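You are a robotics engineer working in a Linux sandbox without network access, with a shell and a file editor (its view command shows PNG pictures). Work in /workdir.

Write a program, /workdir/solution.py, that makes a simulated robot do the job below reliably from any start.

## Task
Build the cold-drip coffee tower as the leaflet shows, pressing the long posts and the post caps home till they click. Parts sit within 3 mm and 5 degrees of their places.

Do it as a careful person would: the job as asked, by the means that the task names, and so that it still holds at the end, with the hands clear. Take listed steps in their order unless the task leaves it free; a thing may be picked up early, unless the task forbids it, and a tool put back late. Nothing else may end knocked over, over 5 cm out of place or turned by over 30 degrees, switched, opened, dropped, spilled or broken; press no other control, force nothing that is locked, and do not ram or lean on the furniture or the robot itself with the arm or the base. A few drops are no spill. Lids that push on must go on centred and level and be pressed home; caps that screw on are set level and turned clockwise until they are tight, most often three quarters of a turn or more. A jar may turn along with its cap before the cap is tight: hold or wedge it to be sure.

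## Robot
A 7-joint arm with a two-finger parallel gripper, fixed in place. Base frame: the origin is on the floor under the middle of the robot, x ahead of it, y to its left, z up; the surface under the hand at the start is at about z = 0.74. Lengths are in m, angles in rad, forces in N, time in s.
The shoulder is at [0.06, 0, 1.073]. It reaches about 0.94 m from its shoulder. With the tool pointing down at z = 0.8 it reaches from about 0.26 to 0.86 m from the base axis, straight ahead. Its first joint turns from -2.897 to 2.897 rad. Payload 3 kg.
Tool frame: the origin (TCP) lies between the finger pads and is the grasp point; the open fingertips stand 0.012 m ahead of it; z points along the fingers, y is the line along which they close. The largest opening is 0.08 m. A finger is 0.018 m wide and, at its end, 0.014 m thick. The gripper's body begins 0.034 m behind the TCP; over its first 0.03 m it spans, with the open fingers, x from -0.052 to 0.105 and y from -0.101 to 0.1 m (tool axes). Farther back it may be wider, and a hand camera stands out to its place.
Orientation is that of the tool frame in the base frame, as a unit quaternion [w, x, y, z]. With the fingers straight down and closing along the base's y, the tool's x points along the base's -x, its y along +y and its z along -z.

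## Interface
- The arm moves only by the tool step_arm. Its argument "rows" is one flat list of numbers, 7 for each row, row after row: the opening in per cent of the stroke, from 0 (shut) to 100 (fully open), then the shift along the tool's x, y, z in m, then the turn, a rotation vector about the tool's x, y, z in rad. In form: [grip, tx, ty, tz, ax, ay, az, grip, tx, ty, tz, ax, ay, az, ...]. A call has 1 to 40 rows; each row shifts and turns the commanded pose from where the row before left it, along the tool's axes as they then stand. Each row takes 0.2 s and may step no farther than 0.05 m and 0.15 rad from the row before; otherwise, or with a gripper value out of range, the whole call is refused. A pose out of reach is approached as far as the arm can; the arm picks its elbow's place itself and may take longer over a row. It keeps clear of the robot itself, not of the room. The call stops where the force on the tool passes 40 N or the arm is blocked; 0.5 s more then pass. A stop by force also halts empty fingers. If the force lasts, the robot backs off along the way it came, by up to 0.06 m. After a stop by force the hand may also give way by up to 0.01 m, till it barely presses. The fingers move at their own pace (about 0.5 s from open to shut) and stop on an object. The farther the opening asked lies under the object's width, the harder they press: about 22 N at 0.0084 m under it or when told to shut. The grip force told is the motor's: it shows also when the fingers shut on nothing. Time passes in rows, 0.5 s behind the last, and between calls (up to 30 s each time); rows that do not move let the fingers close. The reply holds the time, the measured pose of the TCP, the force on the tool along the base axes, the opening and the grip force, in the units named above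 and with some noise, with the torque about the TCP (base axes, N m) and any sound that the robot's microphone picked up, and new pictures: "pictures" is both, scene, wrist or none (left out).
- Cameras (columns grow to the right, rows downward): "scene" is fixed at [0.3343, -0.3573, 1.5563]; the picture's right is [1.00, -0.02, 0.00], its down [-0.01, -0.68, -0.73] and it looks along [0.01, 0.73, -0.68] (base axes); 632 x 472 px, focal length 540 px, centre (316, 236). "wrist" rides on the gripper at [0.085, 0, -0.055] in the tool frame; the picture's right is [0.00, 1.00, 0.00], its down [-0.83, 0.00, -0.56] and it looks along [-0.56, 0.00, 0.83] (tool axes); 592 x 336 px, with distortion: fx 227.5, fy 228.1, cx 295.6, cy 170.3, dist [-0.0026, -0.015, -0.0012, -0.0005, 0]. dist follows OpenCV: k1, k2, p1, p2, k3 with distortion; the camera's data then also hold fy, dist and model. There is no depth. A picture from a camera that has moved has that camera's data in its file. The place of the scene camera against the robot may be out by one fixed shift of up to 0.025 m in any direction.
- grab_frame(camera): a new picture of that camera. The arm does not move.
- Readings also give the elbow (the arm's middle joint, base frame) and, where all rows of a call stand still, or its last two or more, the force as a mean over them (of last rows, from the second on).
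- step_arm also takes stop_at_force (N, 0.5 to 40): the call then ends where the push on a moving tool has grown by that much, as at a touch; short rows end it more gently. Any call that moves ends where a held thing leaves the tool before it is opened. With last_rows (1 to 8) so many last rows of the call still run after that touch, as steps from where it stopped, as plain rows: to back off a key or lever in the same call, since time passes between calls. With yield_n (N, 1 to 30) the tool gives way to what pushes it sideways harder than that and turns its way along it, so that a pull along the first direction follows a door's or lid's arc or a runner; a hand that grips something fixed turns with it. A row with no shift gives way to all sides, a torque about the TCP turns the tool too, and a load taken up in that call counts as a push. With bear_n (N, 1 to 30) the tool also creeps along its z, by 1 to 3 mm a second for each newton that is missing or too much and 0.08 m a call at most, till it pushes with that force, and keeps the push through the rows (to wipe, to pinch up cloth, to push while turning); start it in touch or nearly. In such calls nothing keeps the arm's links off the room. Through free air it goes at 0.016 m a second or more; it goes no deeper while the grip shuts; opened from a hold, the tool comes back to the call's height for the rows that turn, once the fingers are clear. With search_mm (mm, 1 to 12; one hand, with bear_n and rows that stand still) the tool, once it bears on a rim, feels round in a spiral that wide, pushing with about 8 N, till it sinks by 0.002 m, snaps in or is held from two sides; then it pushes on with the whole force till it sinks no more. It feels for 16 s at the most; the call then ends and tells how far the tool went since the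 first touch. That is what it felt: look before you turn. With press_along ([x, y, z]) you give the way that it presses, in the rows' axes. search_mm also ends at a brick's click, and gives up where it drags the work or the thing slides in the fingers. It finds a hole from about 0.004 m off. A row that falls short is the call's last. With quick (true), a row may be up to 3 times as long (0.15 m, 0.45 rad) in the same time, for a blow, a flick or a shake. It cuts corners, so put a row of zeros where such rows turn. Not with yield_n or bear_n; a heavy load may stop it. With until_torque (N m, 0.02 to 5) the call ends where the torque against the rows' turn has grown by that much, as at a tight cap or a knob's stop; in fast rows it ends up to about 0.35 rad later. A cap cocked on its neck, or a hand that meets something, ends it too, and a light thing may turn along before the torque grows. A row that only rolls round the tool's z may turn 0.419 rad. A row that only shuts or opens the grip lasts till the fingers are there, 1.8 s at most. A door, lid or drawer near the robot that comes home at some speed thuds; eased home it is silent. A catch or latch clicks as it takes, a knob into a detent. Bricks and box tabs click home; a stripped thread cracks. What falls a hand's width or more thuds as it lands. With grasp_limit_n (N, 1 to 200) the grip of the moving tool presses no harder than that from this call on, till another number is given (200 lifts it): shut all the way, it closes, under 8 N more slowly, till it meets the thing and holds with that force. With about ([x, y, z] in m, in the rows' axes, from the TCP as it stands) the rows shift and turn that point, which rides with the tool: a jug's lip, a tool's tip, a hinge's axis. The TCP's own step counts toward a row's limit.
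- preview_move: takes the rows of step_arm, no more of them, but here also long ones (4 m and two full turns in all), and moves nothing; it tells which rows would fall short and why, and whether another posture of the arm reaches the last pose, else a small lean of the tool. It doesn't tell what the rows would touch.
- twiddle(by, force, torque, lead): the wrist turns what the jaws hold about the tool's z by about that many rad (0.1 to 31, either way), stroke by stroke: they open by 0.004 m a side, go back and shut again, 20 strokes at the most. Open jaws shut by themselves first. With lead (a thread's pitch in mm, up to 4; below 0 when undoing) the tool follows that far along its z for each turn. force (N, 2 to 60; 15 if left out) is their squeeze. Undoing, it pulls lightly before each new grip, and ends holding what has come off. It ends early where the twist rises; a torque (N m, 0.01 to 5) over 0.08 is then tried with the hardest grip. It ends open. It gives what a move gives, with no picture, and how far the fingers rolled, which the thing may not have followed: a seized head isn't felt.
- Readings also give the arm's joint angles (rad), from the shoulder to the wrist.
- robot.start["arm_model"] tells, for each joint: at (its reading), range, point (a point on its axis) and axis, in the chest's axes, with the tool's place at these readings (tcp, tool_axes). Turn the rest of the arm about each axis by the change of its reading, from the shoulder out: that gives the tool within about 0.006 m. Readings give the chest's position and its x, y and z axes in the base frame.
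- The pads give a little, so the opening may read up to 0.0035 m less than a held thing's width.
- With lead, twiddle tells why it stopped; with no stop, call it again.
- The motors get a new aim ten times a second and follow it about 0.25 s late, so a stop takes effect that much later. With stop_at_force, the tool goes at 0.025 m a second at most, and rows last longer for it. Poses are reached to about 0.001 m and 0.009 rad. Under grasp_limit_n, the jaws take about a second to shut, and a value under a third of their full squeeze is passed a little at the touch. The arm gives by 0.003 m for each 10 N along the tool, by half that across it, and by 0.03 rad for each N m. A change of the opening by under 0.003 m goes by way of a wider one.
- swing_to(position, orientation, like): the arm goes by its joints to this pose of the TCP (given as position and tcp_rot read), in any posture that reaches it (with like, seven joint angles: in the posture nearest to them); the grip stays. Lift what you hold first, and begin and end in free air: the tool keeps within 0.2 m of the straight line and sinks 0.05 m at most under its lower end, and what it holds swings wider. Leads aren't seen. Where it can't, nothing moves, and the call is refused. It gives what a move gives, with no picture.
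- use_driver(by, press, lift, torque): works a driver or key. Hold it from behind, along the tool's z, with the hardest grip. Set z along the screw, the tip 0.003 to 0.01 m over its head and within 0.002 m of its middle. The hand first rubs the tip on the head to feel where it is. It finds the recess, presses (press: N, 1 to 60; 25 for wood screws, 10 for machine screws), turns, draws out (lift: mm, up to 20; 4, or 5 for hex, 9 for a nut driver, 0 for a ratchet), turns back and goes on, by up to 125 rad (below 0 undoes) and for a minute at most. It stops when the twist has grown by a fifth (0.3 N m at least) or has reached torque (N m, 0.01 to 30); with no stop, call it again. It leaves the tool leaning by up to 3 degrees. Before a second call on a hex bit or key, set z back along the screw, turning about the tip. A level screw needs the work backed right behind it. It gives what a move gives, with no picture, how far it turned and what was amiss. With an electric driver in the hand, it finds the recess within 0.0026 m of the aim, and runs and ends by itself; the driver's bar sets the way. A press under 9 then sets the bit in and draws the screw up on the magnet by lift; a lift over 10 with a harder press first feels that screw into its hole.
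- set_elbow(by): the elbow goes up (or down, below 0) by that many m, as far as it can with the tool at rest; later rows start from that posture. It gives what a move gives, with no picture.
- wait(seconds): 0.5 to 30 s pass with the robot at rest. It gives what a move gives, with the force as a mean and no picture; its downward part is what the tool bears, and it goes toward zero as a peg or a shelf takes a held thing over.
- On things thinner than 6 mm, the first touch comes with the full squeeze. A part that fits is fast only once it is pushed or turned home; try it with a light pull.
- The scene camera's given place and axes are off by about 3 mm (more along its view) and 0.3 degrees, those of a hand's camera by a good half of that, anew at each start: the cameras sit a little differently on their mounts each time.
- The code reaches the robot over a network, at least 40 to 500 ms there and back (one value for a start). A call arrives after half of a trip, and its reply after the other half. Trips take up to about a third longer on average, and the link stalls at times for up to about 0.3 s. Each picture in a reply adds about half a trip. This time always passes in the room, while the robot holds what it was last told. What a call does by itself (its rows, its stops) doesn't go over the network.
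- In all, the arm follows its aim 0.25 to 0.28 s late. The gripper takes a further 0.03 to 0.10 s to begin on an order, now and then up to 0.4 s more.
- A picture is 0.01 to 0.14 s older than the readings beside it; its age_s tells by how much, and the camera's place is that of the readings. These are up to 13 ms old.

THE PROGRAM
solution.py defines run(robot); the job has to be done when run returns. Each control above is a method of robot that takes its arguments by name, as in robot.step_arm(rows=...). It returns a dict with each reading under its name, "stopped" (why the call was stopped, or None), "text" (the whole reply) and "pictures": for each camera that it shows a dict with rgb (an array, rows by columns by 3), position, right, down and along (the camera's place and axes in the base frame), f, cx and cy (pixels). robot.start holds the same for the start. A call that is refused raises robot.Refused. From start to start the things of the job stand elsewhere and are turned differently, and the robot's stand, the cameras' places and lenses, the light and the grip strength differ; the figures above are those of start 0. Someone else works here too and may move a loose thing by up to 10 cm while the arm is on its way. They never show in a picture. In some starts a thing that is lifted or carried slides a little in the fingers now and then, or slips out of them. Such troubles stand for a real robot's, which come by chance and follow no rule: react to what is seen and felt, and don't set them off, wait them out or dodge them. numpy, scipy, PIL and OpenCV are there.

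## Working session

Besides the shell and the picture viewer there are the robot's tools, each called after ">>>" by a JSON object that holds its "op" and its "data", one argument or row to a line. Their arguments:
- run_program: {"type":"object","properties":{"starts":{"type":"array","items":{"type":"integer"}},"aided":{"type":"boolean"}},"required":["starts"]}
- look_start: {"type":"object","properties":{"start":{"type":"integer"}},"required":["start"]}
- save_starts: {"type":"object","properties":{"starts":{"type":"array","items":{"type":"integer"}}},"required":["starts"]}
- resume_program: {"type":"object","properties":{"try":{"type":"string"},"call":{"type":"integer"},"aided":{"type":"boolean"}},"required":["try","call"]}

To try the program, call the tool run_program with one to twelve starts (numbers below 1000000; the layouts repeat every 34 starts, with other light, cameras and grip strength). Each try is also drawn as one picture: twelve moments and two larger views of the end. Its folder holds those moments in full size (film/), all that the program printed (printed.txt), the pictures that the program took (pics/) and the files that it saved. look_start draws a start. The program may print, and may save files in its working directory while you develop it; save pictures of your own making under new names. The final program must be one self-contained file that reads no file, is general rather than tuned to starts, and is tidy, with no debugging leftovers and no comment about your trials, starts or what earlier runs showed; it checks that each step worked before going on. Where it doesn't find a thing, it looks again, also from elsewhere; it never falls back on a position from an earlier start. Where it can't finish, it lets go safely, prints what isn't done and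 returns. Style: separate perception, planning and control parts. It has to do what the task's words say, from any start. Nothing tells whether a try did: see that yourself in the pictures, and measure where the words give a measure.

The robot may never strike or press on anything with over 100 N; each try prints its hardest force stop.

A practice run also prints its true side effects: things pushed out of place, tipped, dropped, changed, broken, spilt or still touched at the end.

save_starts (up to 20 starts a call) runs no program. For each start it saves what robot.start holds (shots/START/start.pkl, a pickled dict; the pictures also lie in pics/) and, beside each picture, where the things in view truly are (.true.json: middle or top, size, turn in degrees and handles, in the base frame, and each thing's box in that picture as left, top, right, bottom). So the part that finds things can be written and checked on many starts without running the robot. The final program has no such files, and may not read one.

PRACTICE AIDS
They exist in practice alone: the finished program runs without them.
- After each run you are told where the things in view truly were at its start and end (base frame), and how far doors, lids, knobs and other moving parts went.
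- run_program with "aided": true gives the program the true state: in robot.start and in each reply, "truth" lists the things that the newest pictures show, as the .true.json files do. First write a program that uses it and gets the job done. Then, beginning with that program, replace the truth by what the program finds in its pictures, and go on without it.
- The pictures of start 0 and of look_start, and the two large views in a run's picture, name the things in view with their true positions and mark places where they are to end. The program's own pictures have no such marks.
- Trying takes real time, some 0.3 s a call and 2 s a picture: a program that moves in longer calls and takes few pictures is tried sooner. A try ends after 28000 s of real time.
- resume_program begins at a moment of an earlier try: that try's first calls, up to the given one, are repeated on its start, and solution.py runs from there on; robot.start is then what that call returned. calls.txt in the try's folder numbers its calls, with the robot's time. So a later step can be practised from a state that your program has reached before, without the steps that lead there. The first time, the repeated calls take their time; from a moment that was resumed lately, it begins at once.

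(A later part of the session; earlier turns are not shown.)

```bash
cd /workdir && cat dev/debug.py && ls runs/041_start155 | head -20 && wc -l runs/041_start15{1,3,5}/log.txt
```

```text
# ---- development logging
import pickle as _pk, sys as _sys, time as _time, traceback as _tb, functools as _ft
np.set_printoptions(precision=1, suppress=True, linewidth=200)
_S = dict(n=0, calls=0, depth=0, b=None, log=None)
def _log(*a): print(*a, file=_S['log'])
def _wrap(owner, name, after):
    get = (lambda: owner[name]) if isinstance(owner, dict) else (lambda: getattr(owner, name))
    f = get()
    def g(*a, **k):
        r = f(*a, **k); after(r, *a, **k); return r
    owner.__setitem__(name, g) if isinstance(owner, dict) else setattr(owner, name, g)
def _before(owner, name, before):
    f = getattr(owner, name)
    def g(*a, **k):
        before(*a, **k); return f(*a, **k)
    setattr(owner, name, g)
def _mm(p): return (p - [0, 0, TABLE]) * 1e3
def _desc(p): return '%s %s lean %.0f to %.0f%s' % (p.kind.name, _mm(p.pose.p), p.pose.lean / DEG, np.arctan2(p.pose.axis[1], p.pose.axis[0]) / DEG, ' slot' * bool(p.slot))
def _state(b):
    P = lambda p: (p.kind.name, p.pose.p, p.pose.R, p.slot and p.slot[1:])
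    return dict(tower=[P(p) for p in b.bench.tower], loose=[P(p) for p in b.bench.loose], held=b.held and P(b.held), clutter=b.bench.clutter, corr=b.correction,
                rack=b.bench.rack and (b.bench.rack.p, b.bench.rack.R), spots=b.bench.spots, slots=[(k.name, u, v) for k, u, v in b.bench.slots], clicks=b.arm.clicks)
def _view(v, b, *a):
    p = dict(b.arm.reply['pictures']['wrist']); p['png'] = cv2.imencode('.png', p.pop('rgb'))[1]
    v.n = _S['n']; _S['n'] += 1
    _pk.dump(dict(p, tcp=b.arm.tool.p, R=b.arm.tool.R, w=b.arm.opening, state=_state(b), call=_S['calls'], truth=b.arm.reply.get('truth')), open(f'v{v.n:03d}.pkl', 'wb'))
_wrap(Builder, 'view', _view)
_note = Arm.note
def _n(self, reply):
    _note(self, reply); _S['calls'] += 1
    for l in reply['text'].splitlines():
        if l.startswith('heard:'): _log('      HEARD', l[6:], 'net', self.clicks, 'call', _S['calls'] - 1, 'F', self.force, 'z %.1f' % ((self.tool.p[2] - TABLE) * 1e3))
    if (reply['stopped'] and 'as was asked' not in reply['text'] or 'out of reach' in reply['text']) and not _S.get('elbow'): _log('      STOP call', _S['calls'] - 1, [l for l in reply['text'].splitlines() if l.split(':')[0] not in ('t', 'tcp_rot', 'torque', 'elbow', 'chest position', 'chest axes')])
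Arm.note = _n
def _loc(r, views, parts, *a, **k):
    if len(views) == 1: _log(f'    v{getattr(views[0], "n", -1)} locate', parts[0].kind.name if len(parts) == 1 else f'tower{len(parts)}', r[1].x * 1e3, 'sup %.2f n %d' % (r[1].support, r[1].count))
_wrap(globals(), 'locate', _loc)
_wrap(globals(), 'fit_in_hand', lambda r, v, kind, g, sp, reaches: reaches[0] != 7 and _log(f'    v{v.n} inhand', 'firm' if sp[2] < .001 else 'loose', r[1].x * 1e3, 'foot', (r[0].p - g.p) * 1e3, 'sup %.2f n %d w %.1f' % (r[1].support, r[1].count, v.opening * 1e3)))
_wrap(globals(), 'slide_in_hand', lambda r, v, kind, g: norm(r) > 0 and _log(f'    v{v.n}', 'SLIDE' if norm(r) > .002 else 'slide', r * 1e3))
_before(Builder, 'shove', lambda b, part: _log('  SHOVE', _desc(part)))
_wrap(globals(), 'find_astray', lambda r, views, kind, *a: _log('  ASTRAY', kind.name, 'views', [v.n for v in views], '->', r and _desc(r)))
def _corr(r, arm, pose, share=1.0): _S.setdefault('res', []).append('%.1f/%.0f' % (norm((pose.p - arm.tool.p) * [1, 1, .5]) * 1e3, norm(turn_of(pose.R @ arm.tool.R.T)) * 1e3))
_wrap(Arm, 'correct', _corr)
_wrap(Arm, 'settle_at', lambda *a: _log('    settle', *_S.pop('res', [])))
def _can(r, arm, poses): _log('    preview', r); _S['calls'] += 1
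_wrap(Arm, 'can_follow', _can)
_wrap(globals(), 'calibrate', lambda r, *a: _log('calibrate', r[0] * 1e3, 'base', r[1].p * 1e3, 'sup %.2f' % r[2].support))
def _feel(r, arm, shift, force, *a, **k):
    b = _S['b']
    if r or (b.held and shift[2] < 0 and force != 5) or force > 5:
        _log('    feel %.0f mm %.1f N' % (shift[2] * 1e3, force), 'touch' if r else 'free', 'F', arm.force, 'w %.1f' % (arm.opening * 1e3), *(('foot', _mm((arm.tool @ b.held.pose).p)) if b.held else ('tip', _mm(arm.tool([0, 0, FINGERTIP])))))
_wrap(Arm, 'feel', _feel)
def _t(b, way):
    a, c = way.take.on(way.part), way.put.on(Part(way.part.kind, way.goal))
    _log(f'TAKE {way.part.kind.name} call {_S["calls"] - 1} t {b.arm.reply["t"]:.0f} at', _mm(way.part.pose.p), 'lean %.0f pitch %.0f->%.0f turn %.0f->%.0f hold %d skew %.0f cost %.1f goal' % (way.part.pose.lean / DEG, way.take.pitch / DEG, way.put.pitch / DEG, attitude(a)[0] / DEG, attitude(c)[0] / DEG, way.take.hold.offset or way.take.hold.height, way.take.skew / DEG, way.cost), _mm(way.goal.p), 'lean %.0f' % (way.goal.lean / DEG))
_before(Builder, 'take', _t)
_wrap(Bench, 'take_in', lambda r, bench, chart, *a, **k: _log('  take_in', len(chart.views), 'views; missing', [k.name for k in bench.missing()]))
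_wrap(Bench, 'check', lambda r, bench, views, place: _log('  CHECK views', [v.n for v in views], 'at', _mm(place), 'missing', [k.name for k in bench.missing()]))
_wrap(Bench, 'follow_tower', lambda r, bench, views: _log('  follow_tower', r, _mm(bench.tower[0].pose.p)))
_wrap(Bench, 'add', lambda r, bench, part: _log('  ADD', _desc(part)))
_ti = Trouble.__init__
def _tinit(self, *a):
    _ti(self, *a); _log('  TROUBLE', a[:1], 'call', _S['calls'] - 1)
Trouble.__init__ = _tinit
_before(Builder, 'press', lambda b, part, forces, clicks: _log('  PRESS', part.kind.name, _mm(part.pose(UP * part.kind.height)), forces))
_wrap(Builder, '__init__', lambda r, b, robot: _S.update(b=b))
_run = run
def run(robot):
    _S['log'] = open('log.txt', 'w', buffering=1); t = _time.process_time()
    try: _run(robot)
    except Exception: _log(_tb.format_exc()); print('EXCEPTION')
    finally:
        b = _S['b']; _pk.dump(_state(b), open('state_end.pkl', 'wb')); _log('END cpu %.0f s, t %.0f, calls %d, tower %d, clicks %d' % (_time.process_time() - t, b.arm.reply['t'], _S['calls'], len(b.bench.tower), b.arm.clicks))
def _re(arm):
    j = arm.reply['joint angles']; d = (arm_joints(arm.tool)[1][2] - arm.reply['elbow'][2]) * 1e3
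    _S['elbow'] = 1
    if d > 25 or abs(j[2]) > 1.2: _log('    elbow low %.0f' % d, np.array(j))
_before(Arm, 'raise_elbow', _re)
_wrap(Arm, 'raise_elbow', lambda *a: _S.update(elbow=0))
_wrap(Arm, 'swing_to', lambda r, arm, pose: _log('    UNTWIST', np.array(arm.reply['joint angles'])))
def _traced(name):
    f = getattr(Builder, name)
    def g(b):
        try: return f(b)
        except (Trouble, Lost): raise
        except Exception: _log(_tb.format_exc()); raise
    setattr(Builder, name, g)
for _name in ('build', 'free_hand', 'withdraw'): _traced(_name)
_wrap(globals(), 'seated', lambda r, views, part, others, support: (r is None or len(views) > 1) and _log('    seated', part.kind.name, len(views), r and (r.p - part.pose.p) * 1e3))
calls.txt
film
film.png
log.txt
pics
printed.txt
solution.py
state_end.pkl
v000.pkl
v001.pkl
v002.pkl
v003.pkl
v004.pkl
v005.pkl
v006.pkl
v007.pkl
v008.pkl
v009.pkl
v010.pkl
v011.pkl
  377 runs/041_start151/log.txt
  421 runs/041_start153/log.txt
  271 runs/041_start155/log.txt
 1069 total
```

View /workdir/runs/041_start155/film.png

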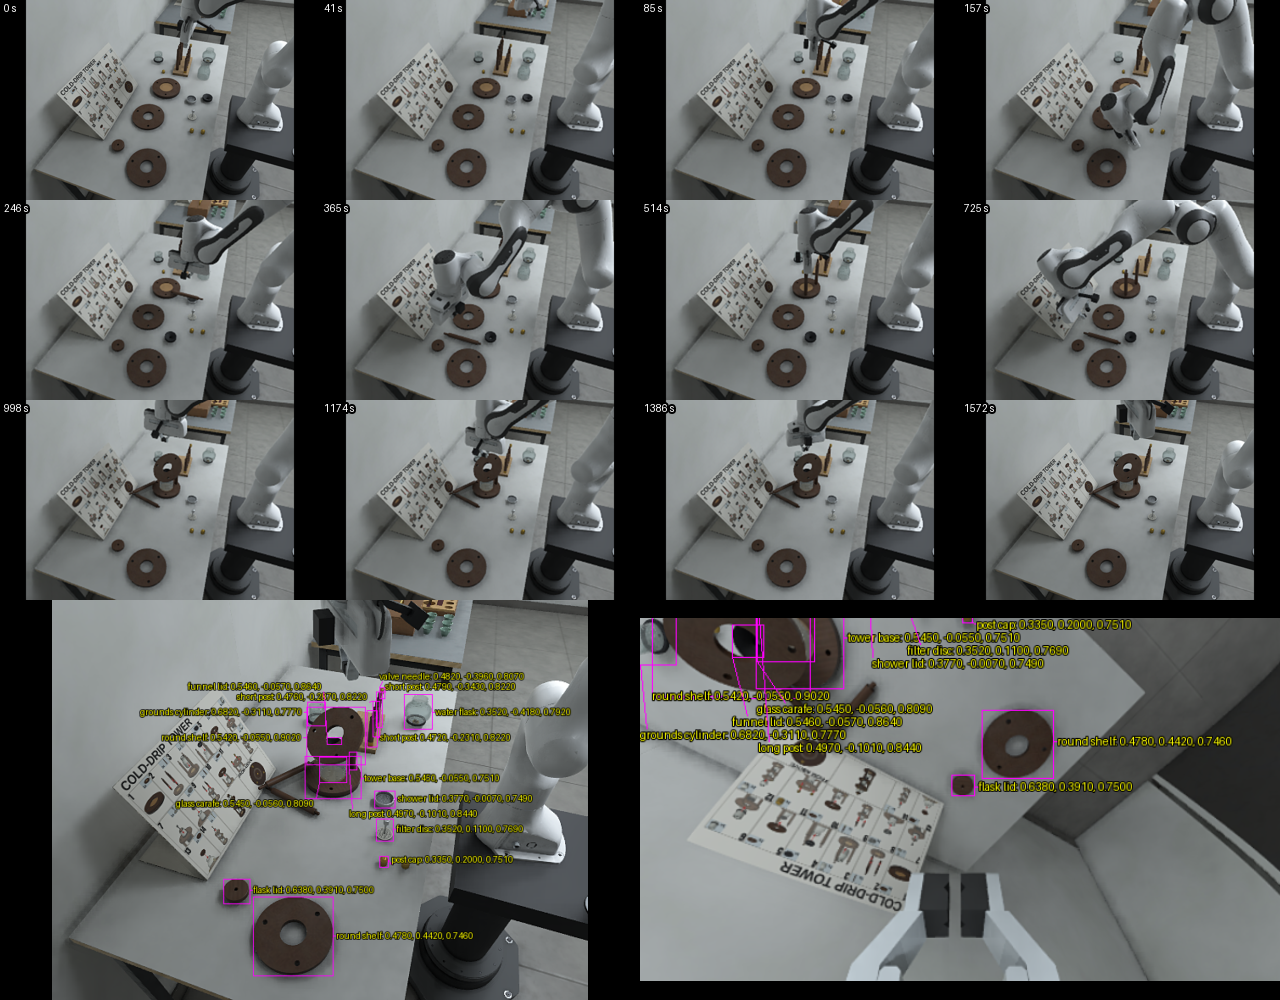

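```bash
cd /workdir && grep -v "settle\|elbow low\|preview" runs/041_start155/log.txt | cut -c1-210 | head -170
```

```text
calibrate [ 2.1  0.4  1.8 -4.6  2.1 -0.3] base [544.9 -53.7 740. ] sup 0.93
  take_in 15 views; missing []
TAKE funnel lid call 40 t 102 at [297.7 -47.2   0. ] lean 0 pitch -20->-20 turn 1->3 hold 9 skew 0 cost 3.1 goal [423. 273.   0.] lean 0
    v20 locate funnel lid [1.  0.2 0. ] sup 1.00 n 126
    v21 inhand firm [-0.3  1.5  0.   2.8 -0.9  0. ] foot [0.5 1.5 0.1] sup 0.99 n 121 w 54.8
    v21 inhand loose [-0.8  1.5  0.8  8.6  0.7  0. ] foot [ 1.3  1.5 -0.4] sup 0.97 n 119 w 54.8
    feel 0 mm 8.0 N free F [ 0.  -0.   0.2] w 54.8 foot [299.  -45.7  31.1]
    v22 inhand firm [ 1.3 -0.5  0.1  2.1 -1.6 -0. ] foot [-1.3 -0.2 -0.6] sup 0.97 n 120 w 54.8
    v22 inhand loose [ 0.6 -0.4  1.3  9.1  3.7 -0. ] foot [-0.1 -0.1 -1.4] sup 1.00 n 121 w 54.8
    feel -6 mm 3.5 N free F [ 0.  -0.1 -0.1] w 54.8 foot [423.4 272.8   5. ]
    feel -9 mm 3.5 N touch F [-0.1 -0.3 -0.3] w 54.8 foot [423.3 272.7  -0. ]
  ADD funnel lid [423.3 272.7   0. ] lean 0 to 0
TAKE long post call 55 t 163 at [ 529.  -244.2    5. ] lean 0 pitch 0->0 turn -29->3 hold 165 skew 0 cost 1.4 goal [529.2  10.4  12.5] lean 0
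    v23 locate long post [ 0.3  0.2 -0. ] sup 0.82 n 89
    v24 inhand firm [-0.   1.   0.  -2.1 -0.1  0. ] foot [-0.3  0.6 -0. ] sup 0.90 n 82 w 9.4
    v24 inhand loose [-0.3  0.9  0.3 -3.3 -0.9 -0. ] foot [-0.   0.4 -0.3] sup 0.86 n 80 w 9.4
    feel 0 mm 8.0 N free F [-0.2  0.1 -0.1] w 9.4 foot [ 529.3 -244.6   35.1]
    v25 inhand firm [ 0.7  1.1  0.1  0.4 -0.3 -0. ] foot [-1.2  0.6 -0.1] sup 0.93 n 82 w 9.4
    v25 inhand loose [ 0.7  1.2  0.1 -0.5  0.  -0. ] foot [-1.1  0.6 -0.1] sup 0.93 n 82 w 9.4
    v25 locate tower base [0.  0.  1.5] sup 0.94 n 227
      STOP call 67 ['position: [0.5281, 0.009, 0.9581]', 'contact_force: [-0.1, 0.3, -0.7]', 'grip_width: 0.0001', 'gripper_force: 17.0', 'joint angles: [-0.161, -0.07, 0.18, 2.473, 0.019, 0.737, -0.061]', "joi
  TROUBLE ('the part slipped out of the fingers',) call 67
    feel 0 mm 12.0 N free F [-0.1  0.3 -0.7] w 0.1 tip [528.1   9.  206.1]
  follow_tower True [544.8 -53.8   0. ]
  CHECK views [26, 27, 28] at [528.1   9.  218.1] missing ['long post']
  take_in 3 views; missing ['long post']
  ASTRAY long post views [26, 27, 28] -> long post [507.1 -12.5  32.3] lean 91 to 179
  ASTRAY long post views [29, 30, 31, 28, 27] -> long post [507.2 -12.6  33.1] lean 91 to 179
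  ADD long post [507.2 -12.6  33.1] lean 91 to 179
TAKE long post call 80 t 256 at [507.2 -12.6  33.1] lean 91 pitch -1->-2 turn 1->146 hold 65 skew 0 cost 3.9 goal [456.5 321.   10. ] lean 90
    v32 locate long post [-2.8  0.3 -1.6] sup 0.81 n 165
    v33 slide [-0.  0.  2.]
    v33 inhand firm [ 0.4  1.2  0.  -2.   4.2 -0. ] foot [ 0.   1.1 -0.1] sup 0.71 n 91 w 18.7
    v33 inhand loose [  2.    1.7   0.2   7.5 -25.2  -0. ] foot [ 0.2  2.3 -3.8] sup 0.84 n 90 w 18.7
    feel 0 mm 8.0 N free F [-0.  -0.3 -0.1] w 18.7 foot [504.4 -10.1  65. ]
    v34 inhand firm [ 0.3 -2.8  0.  -2.7  6.5  0. ] foot [-0.  -3.   0.2] sup 0.95 n 85 w 18.7
    v34 inhand loose [-0.9 -2.8 -0.2 -3.5 22.3  0. ] foot [-0.2 -3.1  2.5] sup 0.95 n 87 w 18.7
    feel -9 mm 3.5 N free F [ 0.4  0.1 -0.5] w 18.7 foot [456.9 321.6  14.1]
    feel -9 mm 3.5 N touch F [0.  0.4 0.3] w 18.7 foot [457.  321.3  10. ]
  ADD long post [457.  321.3  10. ] lean 90 to 0
  CHECK views [35, 36, 37] at [551.5 321.3  10. ] missing ['long post']
  take_in 3 views; missing ['long post']
  ASTRAY long post views [35, 36, 37] -> long post [454.3 321.5   9.5] lean 90 to -0
  ASTRAY long post views [38, 39, 40, 35, 36] -> long post [454.4 321.5  10.3] lean 90 to -0
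  ADD long post [454.4 321.5  10.3] lean 90 to -0
TAKE long post call 111 t 366 at [454.4 321.5  10.3] lean 90 pitch -26->64 turn -30->-63 hold 143 skew 0 cost 19.8 goal [497.2 -99.5  12.5] lean 0
    v41 locate long post [-0.9  0.1 -1.2] sup 0.93 n 206
    v42 inhand firm [-0.9  1.5  0.1 -8.1 -2.4  0. ] foot [ 0.1  0.2 -0.5] sup 0.97 n 173 w 19.4
    v42 inhand loose [-0.7  1.5  0.2 -8.4 -4.7  0. ] foot [-0.3  0.2 -0.1] sup 0.97 n 174 w 19.4
    feel 0 mm 8.0 N free F [-0.  -0.3  0.4] w 19.4 foot [453.7 321.9  40.7]
    v43 inhand firm [-1.1 -0.4  0.1 -2.3  0.3 -0. ] foot [ 0.4 -0.8 -1. ] sup 0.92 n 176 w 19.4
    v43 inhand loose [ 0.  -0.4  1.1 -2.6 12.5 -0. ] foot [-0.1 -0.8 -2.2] sup 0.91 n 177 w 19.4
    v43 locate tower base [0. 0. 0.] sup 0.00 n 0
    feel -18 mm 3.5 N free F [-0.1 -0.5 -0.5] w 19.4 foot [497.3 -99.8  25.7]
    feel -13 mm 3.5 N free F [-0.1 -0.6  0.6] w 19.4 foot [497.3 -99.2  12.9]
    v44 locate long post [-0.5  3.3 -0. ] sup 0.71 n 56
    seated long post 1 None
    UNTWIST [-0.2 -0.3  0.   1.9 -0.   1.5  0. ]
    seated long post 4 [ 0.3 -0.4  0. ]
    v44 locate tower2 [-0.4  3.6 -9.6] sup 0.79 n 56
  PRESS long post [ 497.5 -100.   198.5] (14, 22, 30)
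      HEARD  snap net 1 call 142 F [-0.7 -0.7  2.2] z 210.3
    feel -19 mm 14.0 N touch F [-0.7 -0.7  2.2] w 0.1 tip [498.2 -99.9 198.3]
TAKE long post call 143 t 468 at [ 532.6 -304.1    5. ] lean 0 pitch 0->0 turn -24->23 hold 165 skew 0 cost 1.5 goal [529.   10.3  12.5] lean 0
    v48 locate long post [0.2 0.2 0. ] sup 0.76 n 89
    v49 inhand firm [-0.3  0.9  0.  -4.1 -1.  -0. ] foot [-0.   0.2 -0. ] sup 0.94 n 83 w 9.4
    v49 inhand loose [-0.5  0.8  0.2 -4.5 -2.3 -0. ] foot [ 0.1  0.1 -0.2] sup 0.95 n 83 w 9.4
    feel 0 mm 8.0 N free F [-0.2  0.3 -0.4] w 9.4 foot [ 533.3 -303.3   35. ]
    v50 inhand firm [ 1.4  1.2  0.1  1.6 -0.2 -0. ] foot [-1.9  0.6 -0.1] sup 0.93 n 83 w 9.4
    v50 inhand loose [ 1.3  1.2  0.5  0.9  0.4 -0. ] foot [-1.7  0.6 -0.4] sup 0.94 n 83 w 9.4
    v50 locate tower2 [ -0.3   0.4 -11.7] sup 0.85 n 254
    feel -16 mm 3.5 N free F [0.  0.1 0. ] w 9.4 foot [530.    9.4  25.5]
    feel -13 mm 3.5 N free F [ 0.1  0.  -0.4] w 9.4 foot [529.2  11.3  12.2]
    v51 locate long post [-0.6  0.2  0. ] sup 0.86 n 69
    v51 locate tower3 [0.1 0.1 4.1] sup 0.85 n 294
  PRESS long post [529.1  10.8 198.5] (14, 22, 30)
    feel -18 mm 14.0 N touch F [-0.3 -0.1  0.9] w 0.1 tip [529.5  10.6 198.2]
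      HEARD  snap net 2 call 165 F [-0.4  0.6  2.5] z 210.3
    feel -14 mm 22.0 N touch F [-0.4  0.6  2.5] w 0.1 tip [529.8  10.4 198.3]
TAKE long post call 166 t 515 at [ 536.3 -364.     5. ] lean 0 pitch 0->0 turn 1->-9 hold 165 skew 0 cost 1.2 goal [608.2 -72.4  12.5] lean 0
    v52 locate long post [ 0.3 -0.  -0. ] sup 0.85 n 88
    v53 inhand firm [-0.4  1.5  0.1 -2.9 -1.   0. ] foot [-0.6  0.8 -0.1] sup 0.98 n 84 w 9.6
    v53 inhand loose [-1.   1.   0.7 -2.6 -3.3  0. ] foot [-0.1  0.7 -0.7] sup 0.98 n 84 w 9.6
    feel 0 mm 8.0 N free F [ 0.1 -0.1 -0.3] w 9.6 foot [ 537.4 -363.6   35.4]
    v54 inhand firm [ 0.2  0.5  0.1 -1.7 -0.1 -0. ] foot [-0.3 -0.1 -0.1] sup 0.86 n 84 w 9.6
    v54 inhand loose [-0.4 -0.2  0.6 -0.3 -2.6  0. ] foot [ 0.2 -0.2 -0.6] sup 0.83 n 84 w 9.6
    v54 locate tower3 [ 0.2 -0.1 -0.2] sup 0.84 n 347
      STOP call 177 ['position: [0.6053, -0.0743, 0.9581]', 'contact_force: [0.3, 0.4, 0.0]', 'grip_width: 0.0', 'gripper_force: 16.4', 'joint angles: [-0.152, 0.147, 0.017, 2.199, -0.003, 0.785, 0.164]', "join
  TROUBLE ('the part slipped out of the fingers',) call 177
    feel 0 mm 12.0 N free F [0.3 0.4 0. ] w 0.0 tip [605.4 -74.3 206.1]
  follow_tower True [544.9 -53.8   0. ]
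  CHECK views [55, 56, 57] at [605.3 -74.3 218.1] missing ['long post']
  take_in 3 views; missing ['long post']
  ASTRAY long post views [55, 56, 57] -> long post [575.3 -58.1  43. ] lean 102 to -5
  ASTRAY long post views [58, 59, 60, 55, 56] -> long post [575.4 -58.   42.8] lean 102 to -5
  ADD long post [575.4 -58.   42.8] lean 102 to -5
TAKE long post call 189 t 601 at [575.4 -58.   42.8] lean 102 pitch -6->6 turn 2->-33 hold 90 skew 0 cost 1.6 goal [456.5 321.   10. ] lean 90
    v61 locate long post [-0.1  0.3 -0.4] sup 0.87 n 255
    v62 inhand firm [-1.2  1.8  0.2 -1.6  7.9  0. ] foot [-0.4  1.6 -1.9] sup 0.92 n 228 w 18.7
    v62 inhand loose [-0.8  1.8  0.3 -1.6 11.8  0. ] foot [-0.5  1.6 -1.9] sup 0.92 n 226 w 18.7
    feel 0 mm 8.0 N free F [ 0.1  0.1 -0.2] w 18.7 foot [575.4 -56.3  73.7]
    v63 inhand firm [ 0.8 -0.1  0.2  1.1 -1.2 -0. ] foot [-0.1 -0.   1. ] sup 0.86 n 226 w 18.7
    v63 inhand loose [ 1.6 -0.1  0.6  1.2  2.9 -0. ] foot [-0.4 -0.   1.3] sup 0.89 n 226 w 18.7
    feel -5 mm 3.5 N free F [-0.1  0.3 -0.6] w 18.7 foot [455.9 321.9  14.9]
    feel -10 mm 3.5 N touch F [ 0.3 -0.3  0.3] w 18.7 foot [456.9 322.3   9.9]
  ADD long post [456.9 322.3  10. ] lean 90 to 0
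  CHECK views [64, 65, 66] at [551.4 322.3  10. ] missing ['long post']
  take_in 3 views; missing ['long post']
  ASTRAY long post views [64, 65, 66] -> long post [456.8 318.4   9.2] lean 90 to 0
  ASTRAY long post views [67, 68, 69, 64, 65] -> long post [456.6 318.4   9.8] lean 90 to 0
  ADD long post [456.6 318.4   9.8] lean 90 to 0
TAKE long post call 217 t 708 at [456.6 318.4   9.8] lean 90 pitch -26->64 turn -30->131 hold 143 skew 0 cost 20.0 goal [608.1 -72.7  12.5] lean 0
    v70 locate long post [-0.2  0.3 -1.1] sup 0.96 n 201
    v71 inhand firm [-0.7  1.7  0.  -7.5 -0.9  0. ] foot [ 0.2  0.6 -0.5] sup 0.93 n 187 w 19.0
    v71 inhand loose [-1.4  1.7 -0.4 -7.5 -4.6  0. ] foot [ 0.6  0.6 -0.4] sup 0.94 n 182 w 19.0
    feel 0 mm 8.0 N free F [ 0.1 -0.  -0.3] w 19.0 foot [456.9 318.6  40.3]
    v72 inhand firm [ 0.7 -2.1  0.   3.1 -1.  -0. ] foot [-0.3 -1.7  0.6] sup 0.85 n 178 w 19.0
    v72 inhand loose [ -5.6  -2.8  -4.5   2.3 141.3  -0. ] foot [ 15.6   1.3 -23.2] sup 0.63 n 182 w 19.0
    v72 locate tower3 [ 0.7 -1.  -4.2] sup 0.81 n 202
    feel -15 mm 3.5 N free F [-0.6 -0.2 -0.7] w 19.0 foot [610.1 -73.4  25.1]
    feel -13 mm 3.5 N free F [-1.2 -0.7 -0.4] w 19.0 foot [608.2 -73.6  12.3]
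    v73 locate long post [ 1.5 -1.6 -0. ] sup 0.73 n 59
    v73 locate tower4 [ 0.  -0.   5.3] sup 0.70 n 181
  PRESS long post [610.2 -75.7 198.5] (14, 22, 30)
      HEARD  snap net 3 call 241 F [ 0.2 -0.4  0.8] z 210.2
    feel -19 mm 14.0 N touch F [ 0.2 -0.4  0.8] w 0.0 tip [609.8 -75.3 198.2]
TAKE glass carafe call 242 t 778 at [ 354.6 -243.     0. ] lean 0 pitch 0->0 turn 10->110 hold 91 skew 0 cost 19.1 goal [545.6 -55.   18.7] lean 0
    v74 locate glass carafe [ 0.2  0.4 -0. ] sup 0.91 n 222
    v75 inhand firm [ 0.6  0.7  0.  -6.8 -1.1 -0. ] foot [-0.6  0.4 -0. ] sup 0.90 n 227 w 51.9
    v75 inhand loose [ 2.6 -0.6 -0.7  6.5 16.7 -0. ] foot [-0.7  0.4  0.6] sup 0.86 n 229 w 51.9
    feel 0 mm 8.0 N free F [ 0.1  0.1 -1.3] w 51.9 foot [ 355.2 -242.1   30.7]
    v76 inhand firm [ 1.1 -1.7  0.1 -3.4  1.1 -0. ] foot [-1.9 -1.3 -0.1] sup 0.76 n 226 w 51.9
    v76 inhand loose [ 1.2 -2.5  0.3  7.4  3.1 -0. ] foot [-1.6 -1.1 -0.4] sup 0.73 n 228 w 51.9
    v76 locate tower4 [-0.5  1.  -1. ] sup 0.71 n 319
    feel -160 mm 3.5 N free F [ 0.6  0.  -1.1] w 51.9 foot [543.7 -55.4  24.4]
    feel -7 mm 3.5 N free F [-0.5  0.2 -1.5] w 51.9 foot [545.  -54.2  18.4]
    v77 locate glass carafe [-0.3 -0.5 -0. ] sup 0.85 n 183
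    v77 locate tower5 [-0.5  0.4 -3.8] sup 0.71 n 718
TAKE funnel lid call 259 t 825 at [422.8 272.4   0. ] lean 0 pitch 0->0 turn -7->-10 hold 9 skew 0 cost 17.3 goal [544.8 -54.5 115.7] lean 0
    v78 locate funnel lid [-0.2  0.   0. ] sup 1.00 n 135
    v79 slide [ 0.  -0.  -1.1]
    v79 inhand firm [-1.   1.   0.   6.6  5.3 -0. ] foot [ 0.4  1.5 -0. ] sup 1.00 n 125 w 55.5
    v79 inhand loose [-1.1  0.8  0.2 11.6 11.3 -0. ] foot [ 0.7  1.6 -0.2] sup 1.00 n 124 w 55.5
    feel 0 mm 8.0 N free F [-0.2 -0.6 -0.3] w 55.5 foot [421.2 272.9  30.6]
    v80 inhand firm [-1.2 -0.4 -0.1  3.8  4.1  0. ] foot [1.3 0.4 0.1] sup 0.98 n 125 w 55.5
    v80 inhand loose [-1.2 -0.4 -0.1  6.7  7.6  0. ] foot [1.3 0.4 0. ] sup 0.98 n 125 w 55.5
    v80 locate tower5 [0.5 0.  5.5] sup 0.77 n 624
    feel -47 mm 3.5 N free F [-0.5 -0.8 -0.7] w 55.5 foot [544.5 -55.3 126.3]
    feel -10 mm 3.5 N touch F [-0.1  0.1 -0.4] w 55.5 foot [545.8 -55.2 120.9]
    feel -5 mm 8.0 N free F [-0.3 -0.3 -0.7] w 55.5 foot [545.5 -55.1 115.4]
    v81 locate funnel lid [ 0.9 -0.6  0. ] sup 0.97 n 112
    v81 locate tower6 [ 0.3 -0.1  3.1] sup 0.70 n 620
TAKE round shelf call 277 t 873 at [570.  182.1   0. ] lean 0 pitch 0->0 turn 16->35 hold -56 skew 0 cost 0.5 goal [545.8 -54.4 174. ] lean 0
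    v82 locate round shelf [-0.1  0.5 -0. ] sup 0.78 n 451
    v83 inhand firm [ 1.   0.3  0.4 -1.5 -2.1 -2.7] foot [-0.1  1.  -0.5] sup 0.97 n 346 w 56.1
    v83 inhand loose [ 1.   0.3  0.5 -1.4 -1.6 -2.2] foot [-0.   1.  -0.6] sup 0.97 n 346 w 56.1
    feel 0 mm 8.0 N free F [-0.1 -0.  -1.1] w 56.1 foot [568.7 183.8  31.2]
    v84 inhand firm [ 0.1 -0.1  0.4 -1.4  0.5 -0.3] foot [-0.2  0.1 -0.3] sup 0.96 n 346 w 55.9
    v84 inhand loose [ 0.1 -0.1  0.4 -1.1  0.9  0.5] foot [-0.2  0.1 -0.4] sup 0.97 n 345 w 55.9
    v84 locate tower6 [-0.2  0.  27.5] sup 0.85 n 359
    feel -10 mm 3.5 N free F [-0.5  0.6 -2.1] w 55.9 foot [545.2 -54.2 201.7]
      HEARD  pop net 2 call 292 F [ 0.6 -0.4 -1.7] z 204.3
    feel -26 mm 3.5 N touch F [ 0.6 -0.4 -1.7] w 55.9 foot [545.3 -54.  191.5]
    feel -17 mm 8.0 N touch F [0.  0.6 0. ] w 56.1 foot [545.3 -54.2 188.5]
    v85 slide [-0.  -0.   0.4]
    v86 SLIDE [-0.   0.   2.3]
    v86 inhand firm [ 0.1 -0.  -0.   0.   4.1  7.3] foot [0.4 0.  0.3] sup 0.25 n 359 w 56.2
    v86 inhand loose [  0.3  -1.1   3.  131.8  38.    1. ] foot [ 1.1 -0.1 -2.3] sup 0.96 n 395 w 56.2
    v86 locate tower6 [-0.1 -0.2  0.8] sup 0.86 n 373
    feel -12 mm 3.5 N free F [-0.4  0.2 -1.5] w 56.2 foot [546.8 -54.4 200.7]
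```

```bash
cd /workdir && grep -v "settle\|elbow low\|preview" runs/041_start155/log.txt | cut -c1-190 | sed -n 170,200p; cat dev/t.py dev/P.py
```

```text
    feel -12 mm 3.5 N free F [-0.4  0.2 -1.5] w 56.2 foot [546.8 -54.4 200.7]
    feel -26 mm 3.5 N touch F [0.2 0.2 0.8] w 56.2 foot [547.1 -53.5 198.3]
    feel -24 mm 8.0 N touch F [-0.3 -1.4  0.3] w 56.2 foot [546.8 -53.8 198.2]
    feel -2 mm 3.5 N free F [-0.2 -0.8 -1.3] w 56.2 foot [543.6 -56.1 200.2]
    feel -26 mm 3.5 N touch F [ 0.5 -0.8 -2.4] w 56.2 foot [543.7 -55.4 197.1]
    feel -23 mm 8.0 N touch F [ 1.  -0.1  1. ] w 56.2 foot [544.5 -54.2 190.2]
    v88 SLIDE [ 0.4 -0.   3.3]
    feel -1 mm 3.5 N free F [0.7 0.5 0.2] w 55.9 foot [544.2 -56.4 201.5]
    feel -31 mm 3.5 N touch F [ 0.3 -0.1 -0.4] w 56.0 foot [544.3 -56.  191. ]
    feel -21 mm 8.0 N touch F [1.3 0.  0.3] w 56.2 foot [545.  -55.5 183.2]
    v89 SLIDE [ 0.3 -0.   2.3]
    feel -2 mm 3.5 N free F [ 0.3 -0.2 -1.7] w 56.2 foot [546.1 -56.1 201.3]
    feel -33 mm 3.5 N touch F [-1.   0.1  0.4] w 56.2 foot [544.9 -56.1 182.1]
    feel -14 mm 8.0 N touch F [-0.8 -0.3  0.1] w 56.2 foot [544.9 -56.  181. ]
    v90 SLIDE [ 0.3 -0.   2.2]
      HEARD  pop net 1 call 325 F [-0.1 -0.2 -1.4] z 222.9
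      HEARD  thud net 1 call 326 F [-0.4  0.5 -1.4] z 234.0
    v91 slide [-0.1  0.  -0.8]
    v91 inhand firm [-0.2  1.3 -0.   2.8 -4.9  3.8] foot [ 1.6  0.2 -0.5] sup 0.20 n 409 w 56.2
    v91 inhand loose [ -2.4   0.7  -2.4  -2.4 -37.1 -11.7] foot [ 0.3 -1.6  0.3] sup 0.19 n 414 w 56.2
    v91 locate tower6 [ -0.    0.  -28.2] sup 0.70 n 372
    feel -11 mm 3.5 N free F [ 0.6 -0.1 -1.5] w 56.2 foot [545.3 -53.3 200.4]
    feel -35 mm 3.5 N touch F [ 0.  -0.1 -1.2] w 56.0 foot [545.2 -53.9 173.5]
    v92 locate round shelf [-0.4  0.9 -1.3] sup 0.16 n 387
    seated round shelf 1 None
    seated round shelf 4 None
  TROUBLE ('the round shelf does not sit right',) call 342
    feel 0 mm 12.0 N free F [-0.  -0.5 -0.3] w 4.6 tip [564.1 -78.  331.7]
  follow_tower False [545.  -53.8   0. ]
  follow_tower False [545.  -53.8   0. ]
  TROUBLE ('the tower is nowhere to be seen',) call 354
exec(open('/workdir/dev/P.py').read())
ims=[]
for a in sys.argv[1:]:
    run,ns=a.split(':')
    ims+=[bgr(loadv(run,int(n))) for n in ns.split(',')]
tile(ims,3)
import pickle,sys,os
_src=''.join(open('/workdir/src/'+f).read() for f in sorted(os.listdir('/workdir/src')) if f.endswith('.py'))
exec(compile(_src,'all','exec'))
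def load(f):
    c=pickle.load(open(f,'rb'))
    return View(c,Pose(c['tcp'],c['R']),c.get('w',.08)) if 'dist' in c else View(c)
def draw(view,traces,sc=3,pad=25,gam=.75):
    px=np.vstack([t.pixels for t in traces]); lo=np.maximum(px.min(0)-pad,0).astype(int); hi=(px.max(0)+pad).astype(int)
    im=np.clip((view.rgb/255)**gam*270,0,255).astype('uint8')[lo[1]:hi[1],lo[0]:hi[0],::-1]
    im=cv2.resize(im,None,fx=sc,fy=sc,interpolation=cv2.INTER_CUBIC)
    for t in traces:
        for i,p in enumerate(t.pixels):
            ok=t.found is None or (t.strength[i]>FAINT_EDGE and norm(t.found[i]-p)<1)
            cv2.circle(im,tuple(np.round(((p-lo+.5)*sc-.5)*16).astype(int)),16,(0,255,0) if ok else (0,0,255),-1,cv2.LINE_AA,4)
    return im
def tile(ims,cols,out='/workdir/view/a.png',maxw=1800):
    h=max(i.shape[0] for i in ims);w=max(i.shape[1] for i in ims)
    ims=[cv2.copyMakeBorder(i,0,h-i.shape[0],0,w-i.shape[1],0) for i in ims]
    while len(ims)%cols: ims.append(ims[0]*0)
    m=np.vstack([np.hstack(ims[i:i+cols]) for i in range(0,len(ims),cols)])
    if m.shape[1]>maxw: m=cv2.resize(m,None,fx=maxw/m.shape[1],fy=maxw/m.shape[1],interpolation=cv2.INTER_AREA)
    cv2.imwrite(out,m)
np.set_printoptions(precision=2,suppress=True,linewidth=170)
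import json
KN={k.name:k for k in KINDS}
def truth(s):
    T={}
    for f in ('scene','wrist'):
        for t in json.load(open(f'/workdir/shots/{s%34}/pics/000_{f}.true.json'))['things']:
            L=T.setdefault(t['name'],[]); P=standing([*t['centre'][:2],t['foot_top_z'][0]],t['yaw']*DEG)
            if all(norm(P.p-Q.p)>.005 for Q in L): L.append(P)
    return T
def fulltruth(s):
    T=truth(s); src=T.get('short post') or []
    yaw=(src or T['valve needle'])[0].yaw
    R=standing([0,0,0],yaw)
    if 'valve needle' in T: o=flat(T['valve needle'][0].p)-R([.109,0,0])
    else:
        m=sorted(src,key=lambda P:P.p@heading(yaw)); o=flat(m[1].p) if len(m)==3 else None
    if o is not None:
        f=lambda u,v,z:standing(o+R([u*MM,v*MM,0])+UP*z,yaw)
        T['short post']=[f(u,0,.758) for u in(-56,0,56)]; T['long post']=[f(u,56,.745) for u in(-38,22,82)]; T['valve needle']=[f(109,0,.744)]
    return T
def loadv(run,n):
    c=pickle.load(open(f'/workdir/runs/{run}/v{n:03d}.pkl','rb')); c['rgb']=cv2.imdecode(c['png'],1)
    st=c['state']; v=View(c,Pose(c['tcp'],c['R']),c['w'],st['corr'])
    P=lambda n,p,R,s: Part(KN[n],Pose(p,R),s and (KN[n],*s))
    v.tower=[P(*x) for x in st['tower']]; v.loose=[P(*x) for x in st['loose']]; v.held=st['held'] and P(*st['held']); v.state=st
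    return v
def bgr(v): return v.rgb[...,::-1].astype('uint8').copy()
_fe=fit_edges; _me=match_edges; _tr=[]
def match_edges(view,trace,reach): _me(view,trace,reach); _tr.append(trace)
def fit_edges(sightings,sigma,reaches):
    _tr.clear(); f=_fe(sightings,sigma,reaches); f.traces=_tr[-len(sightings):] if f.count else []; return f
```

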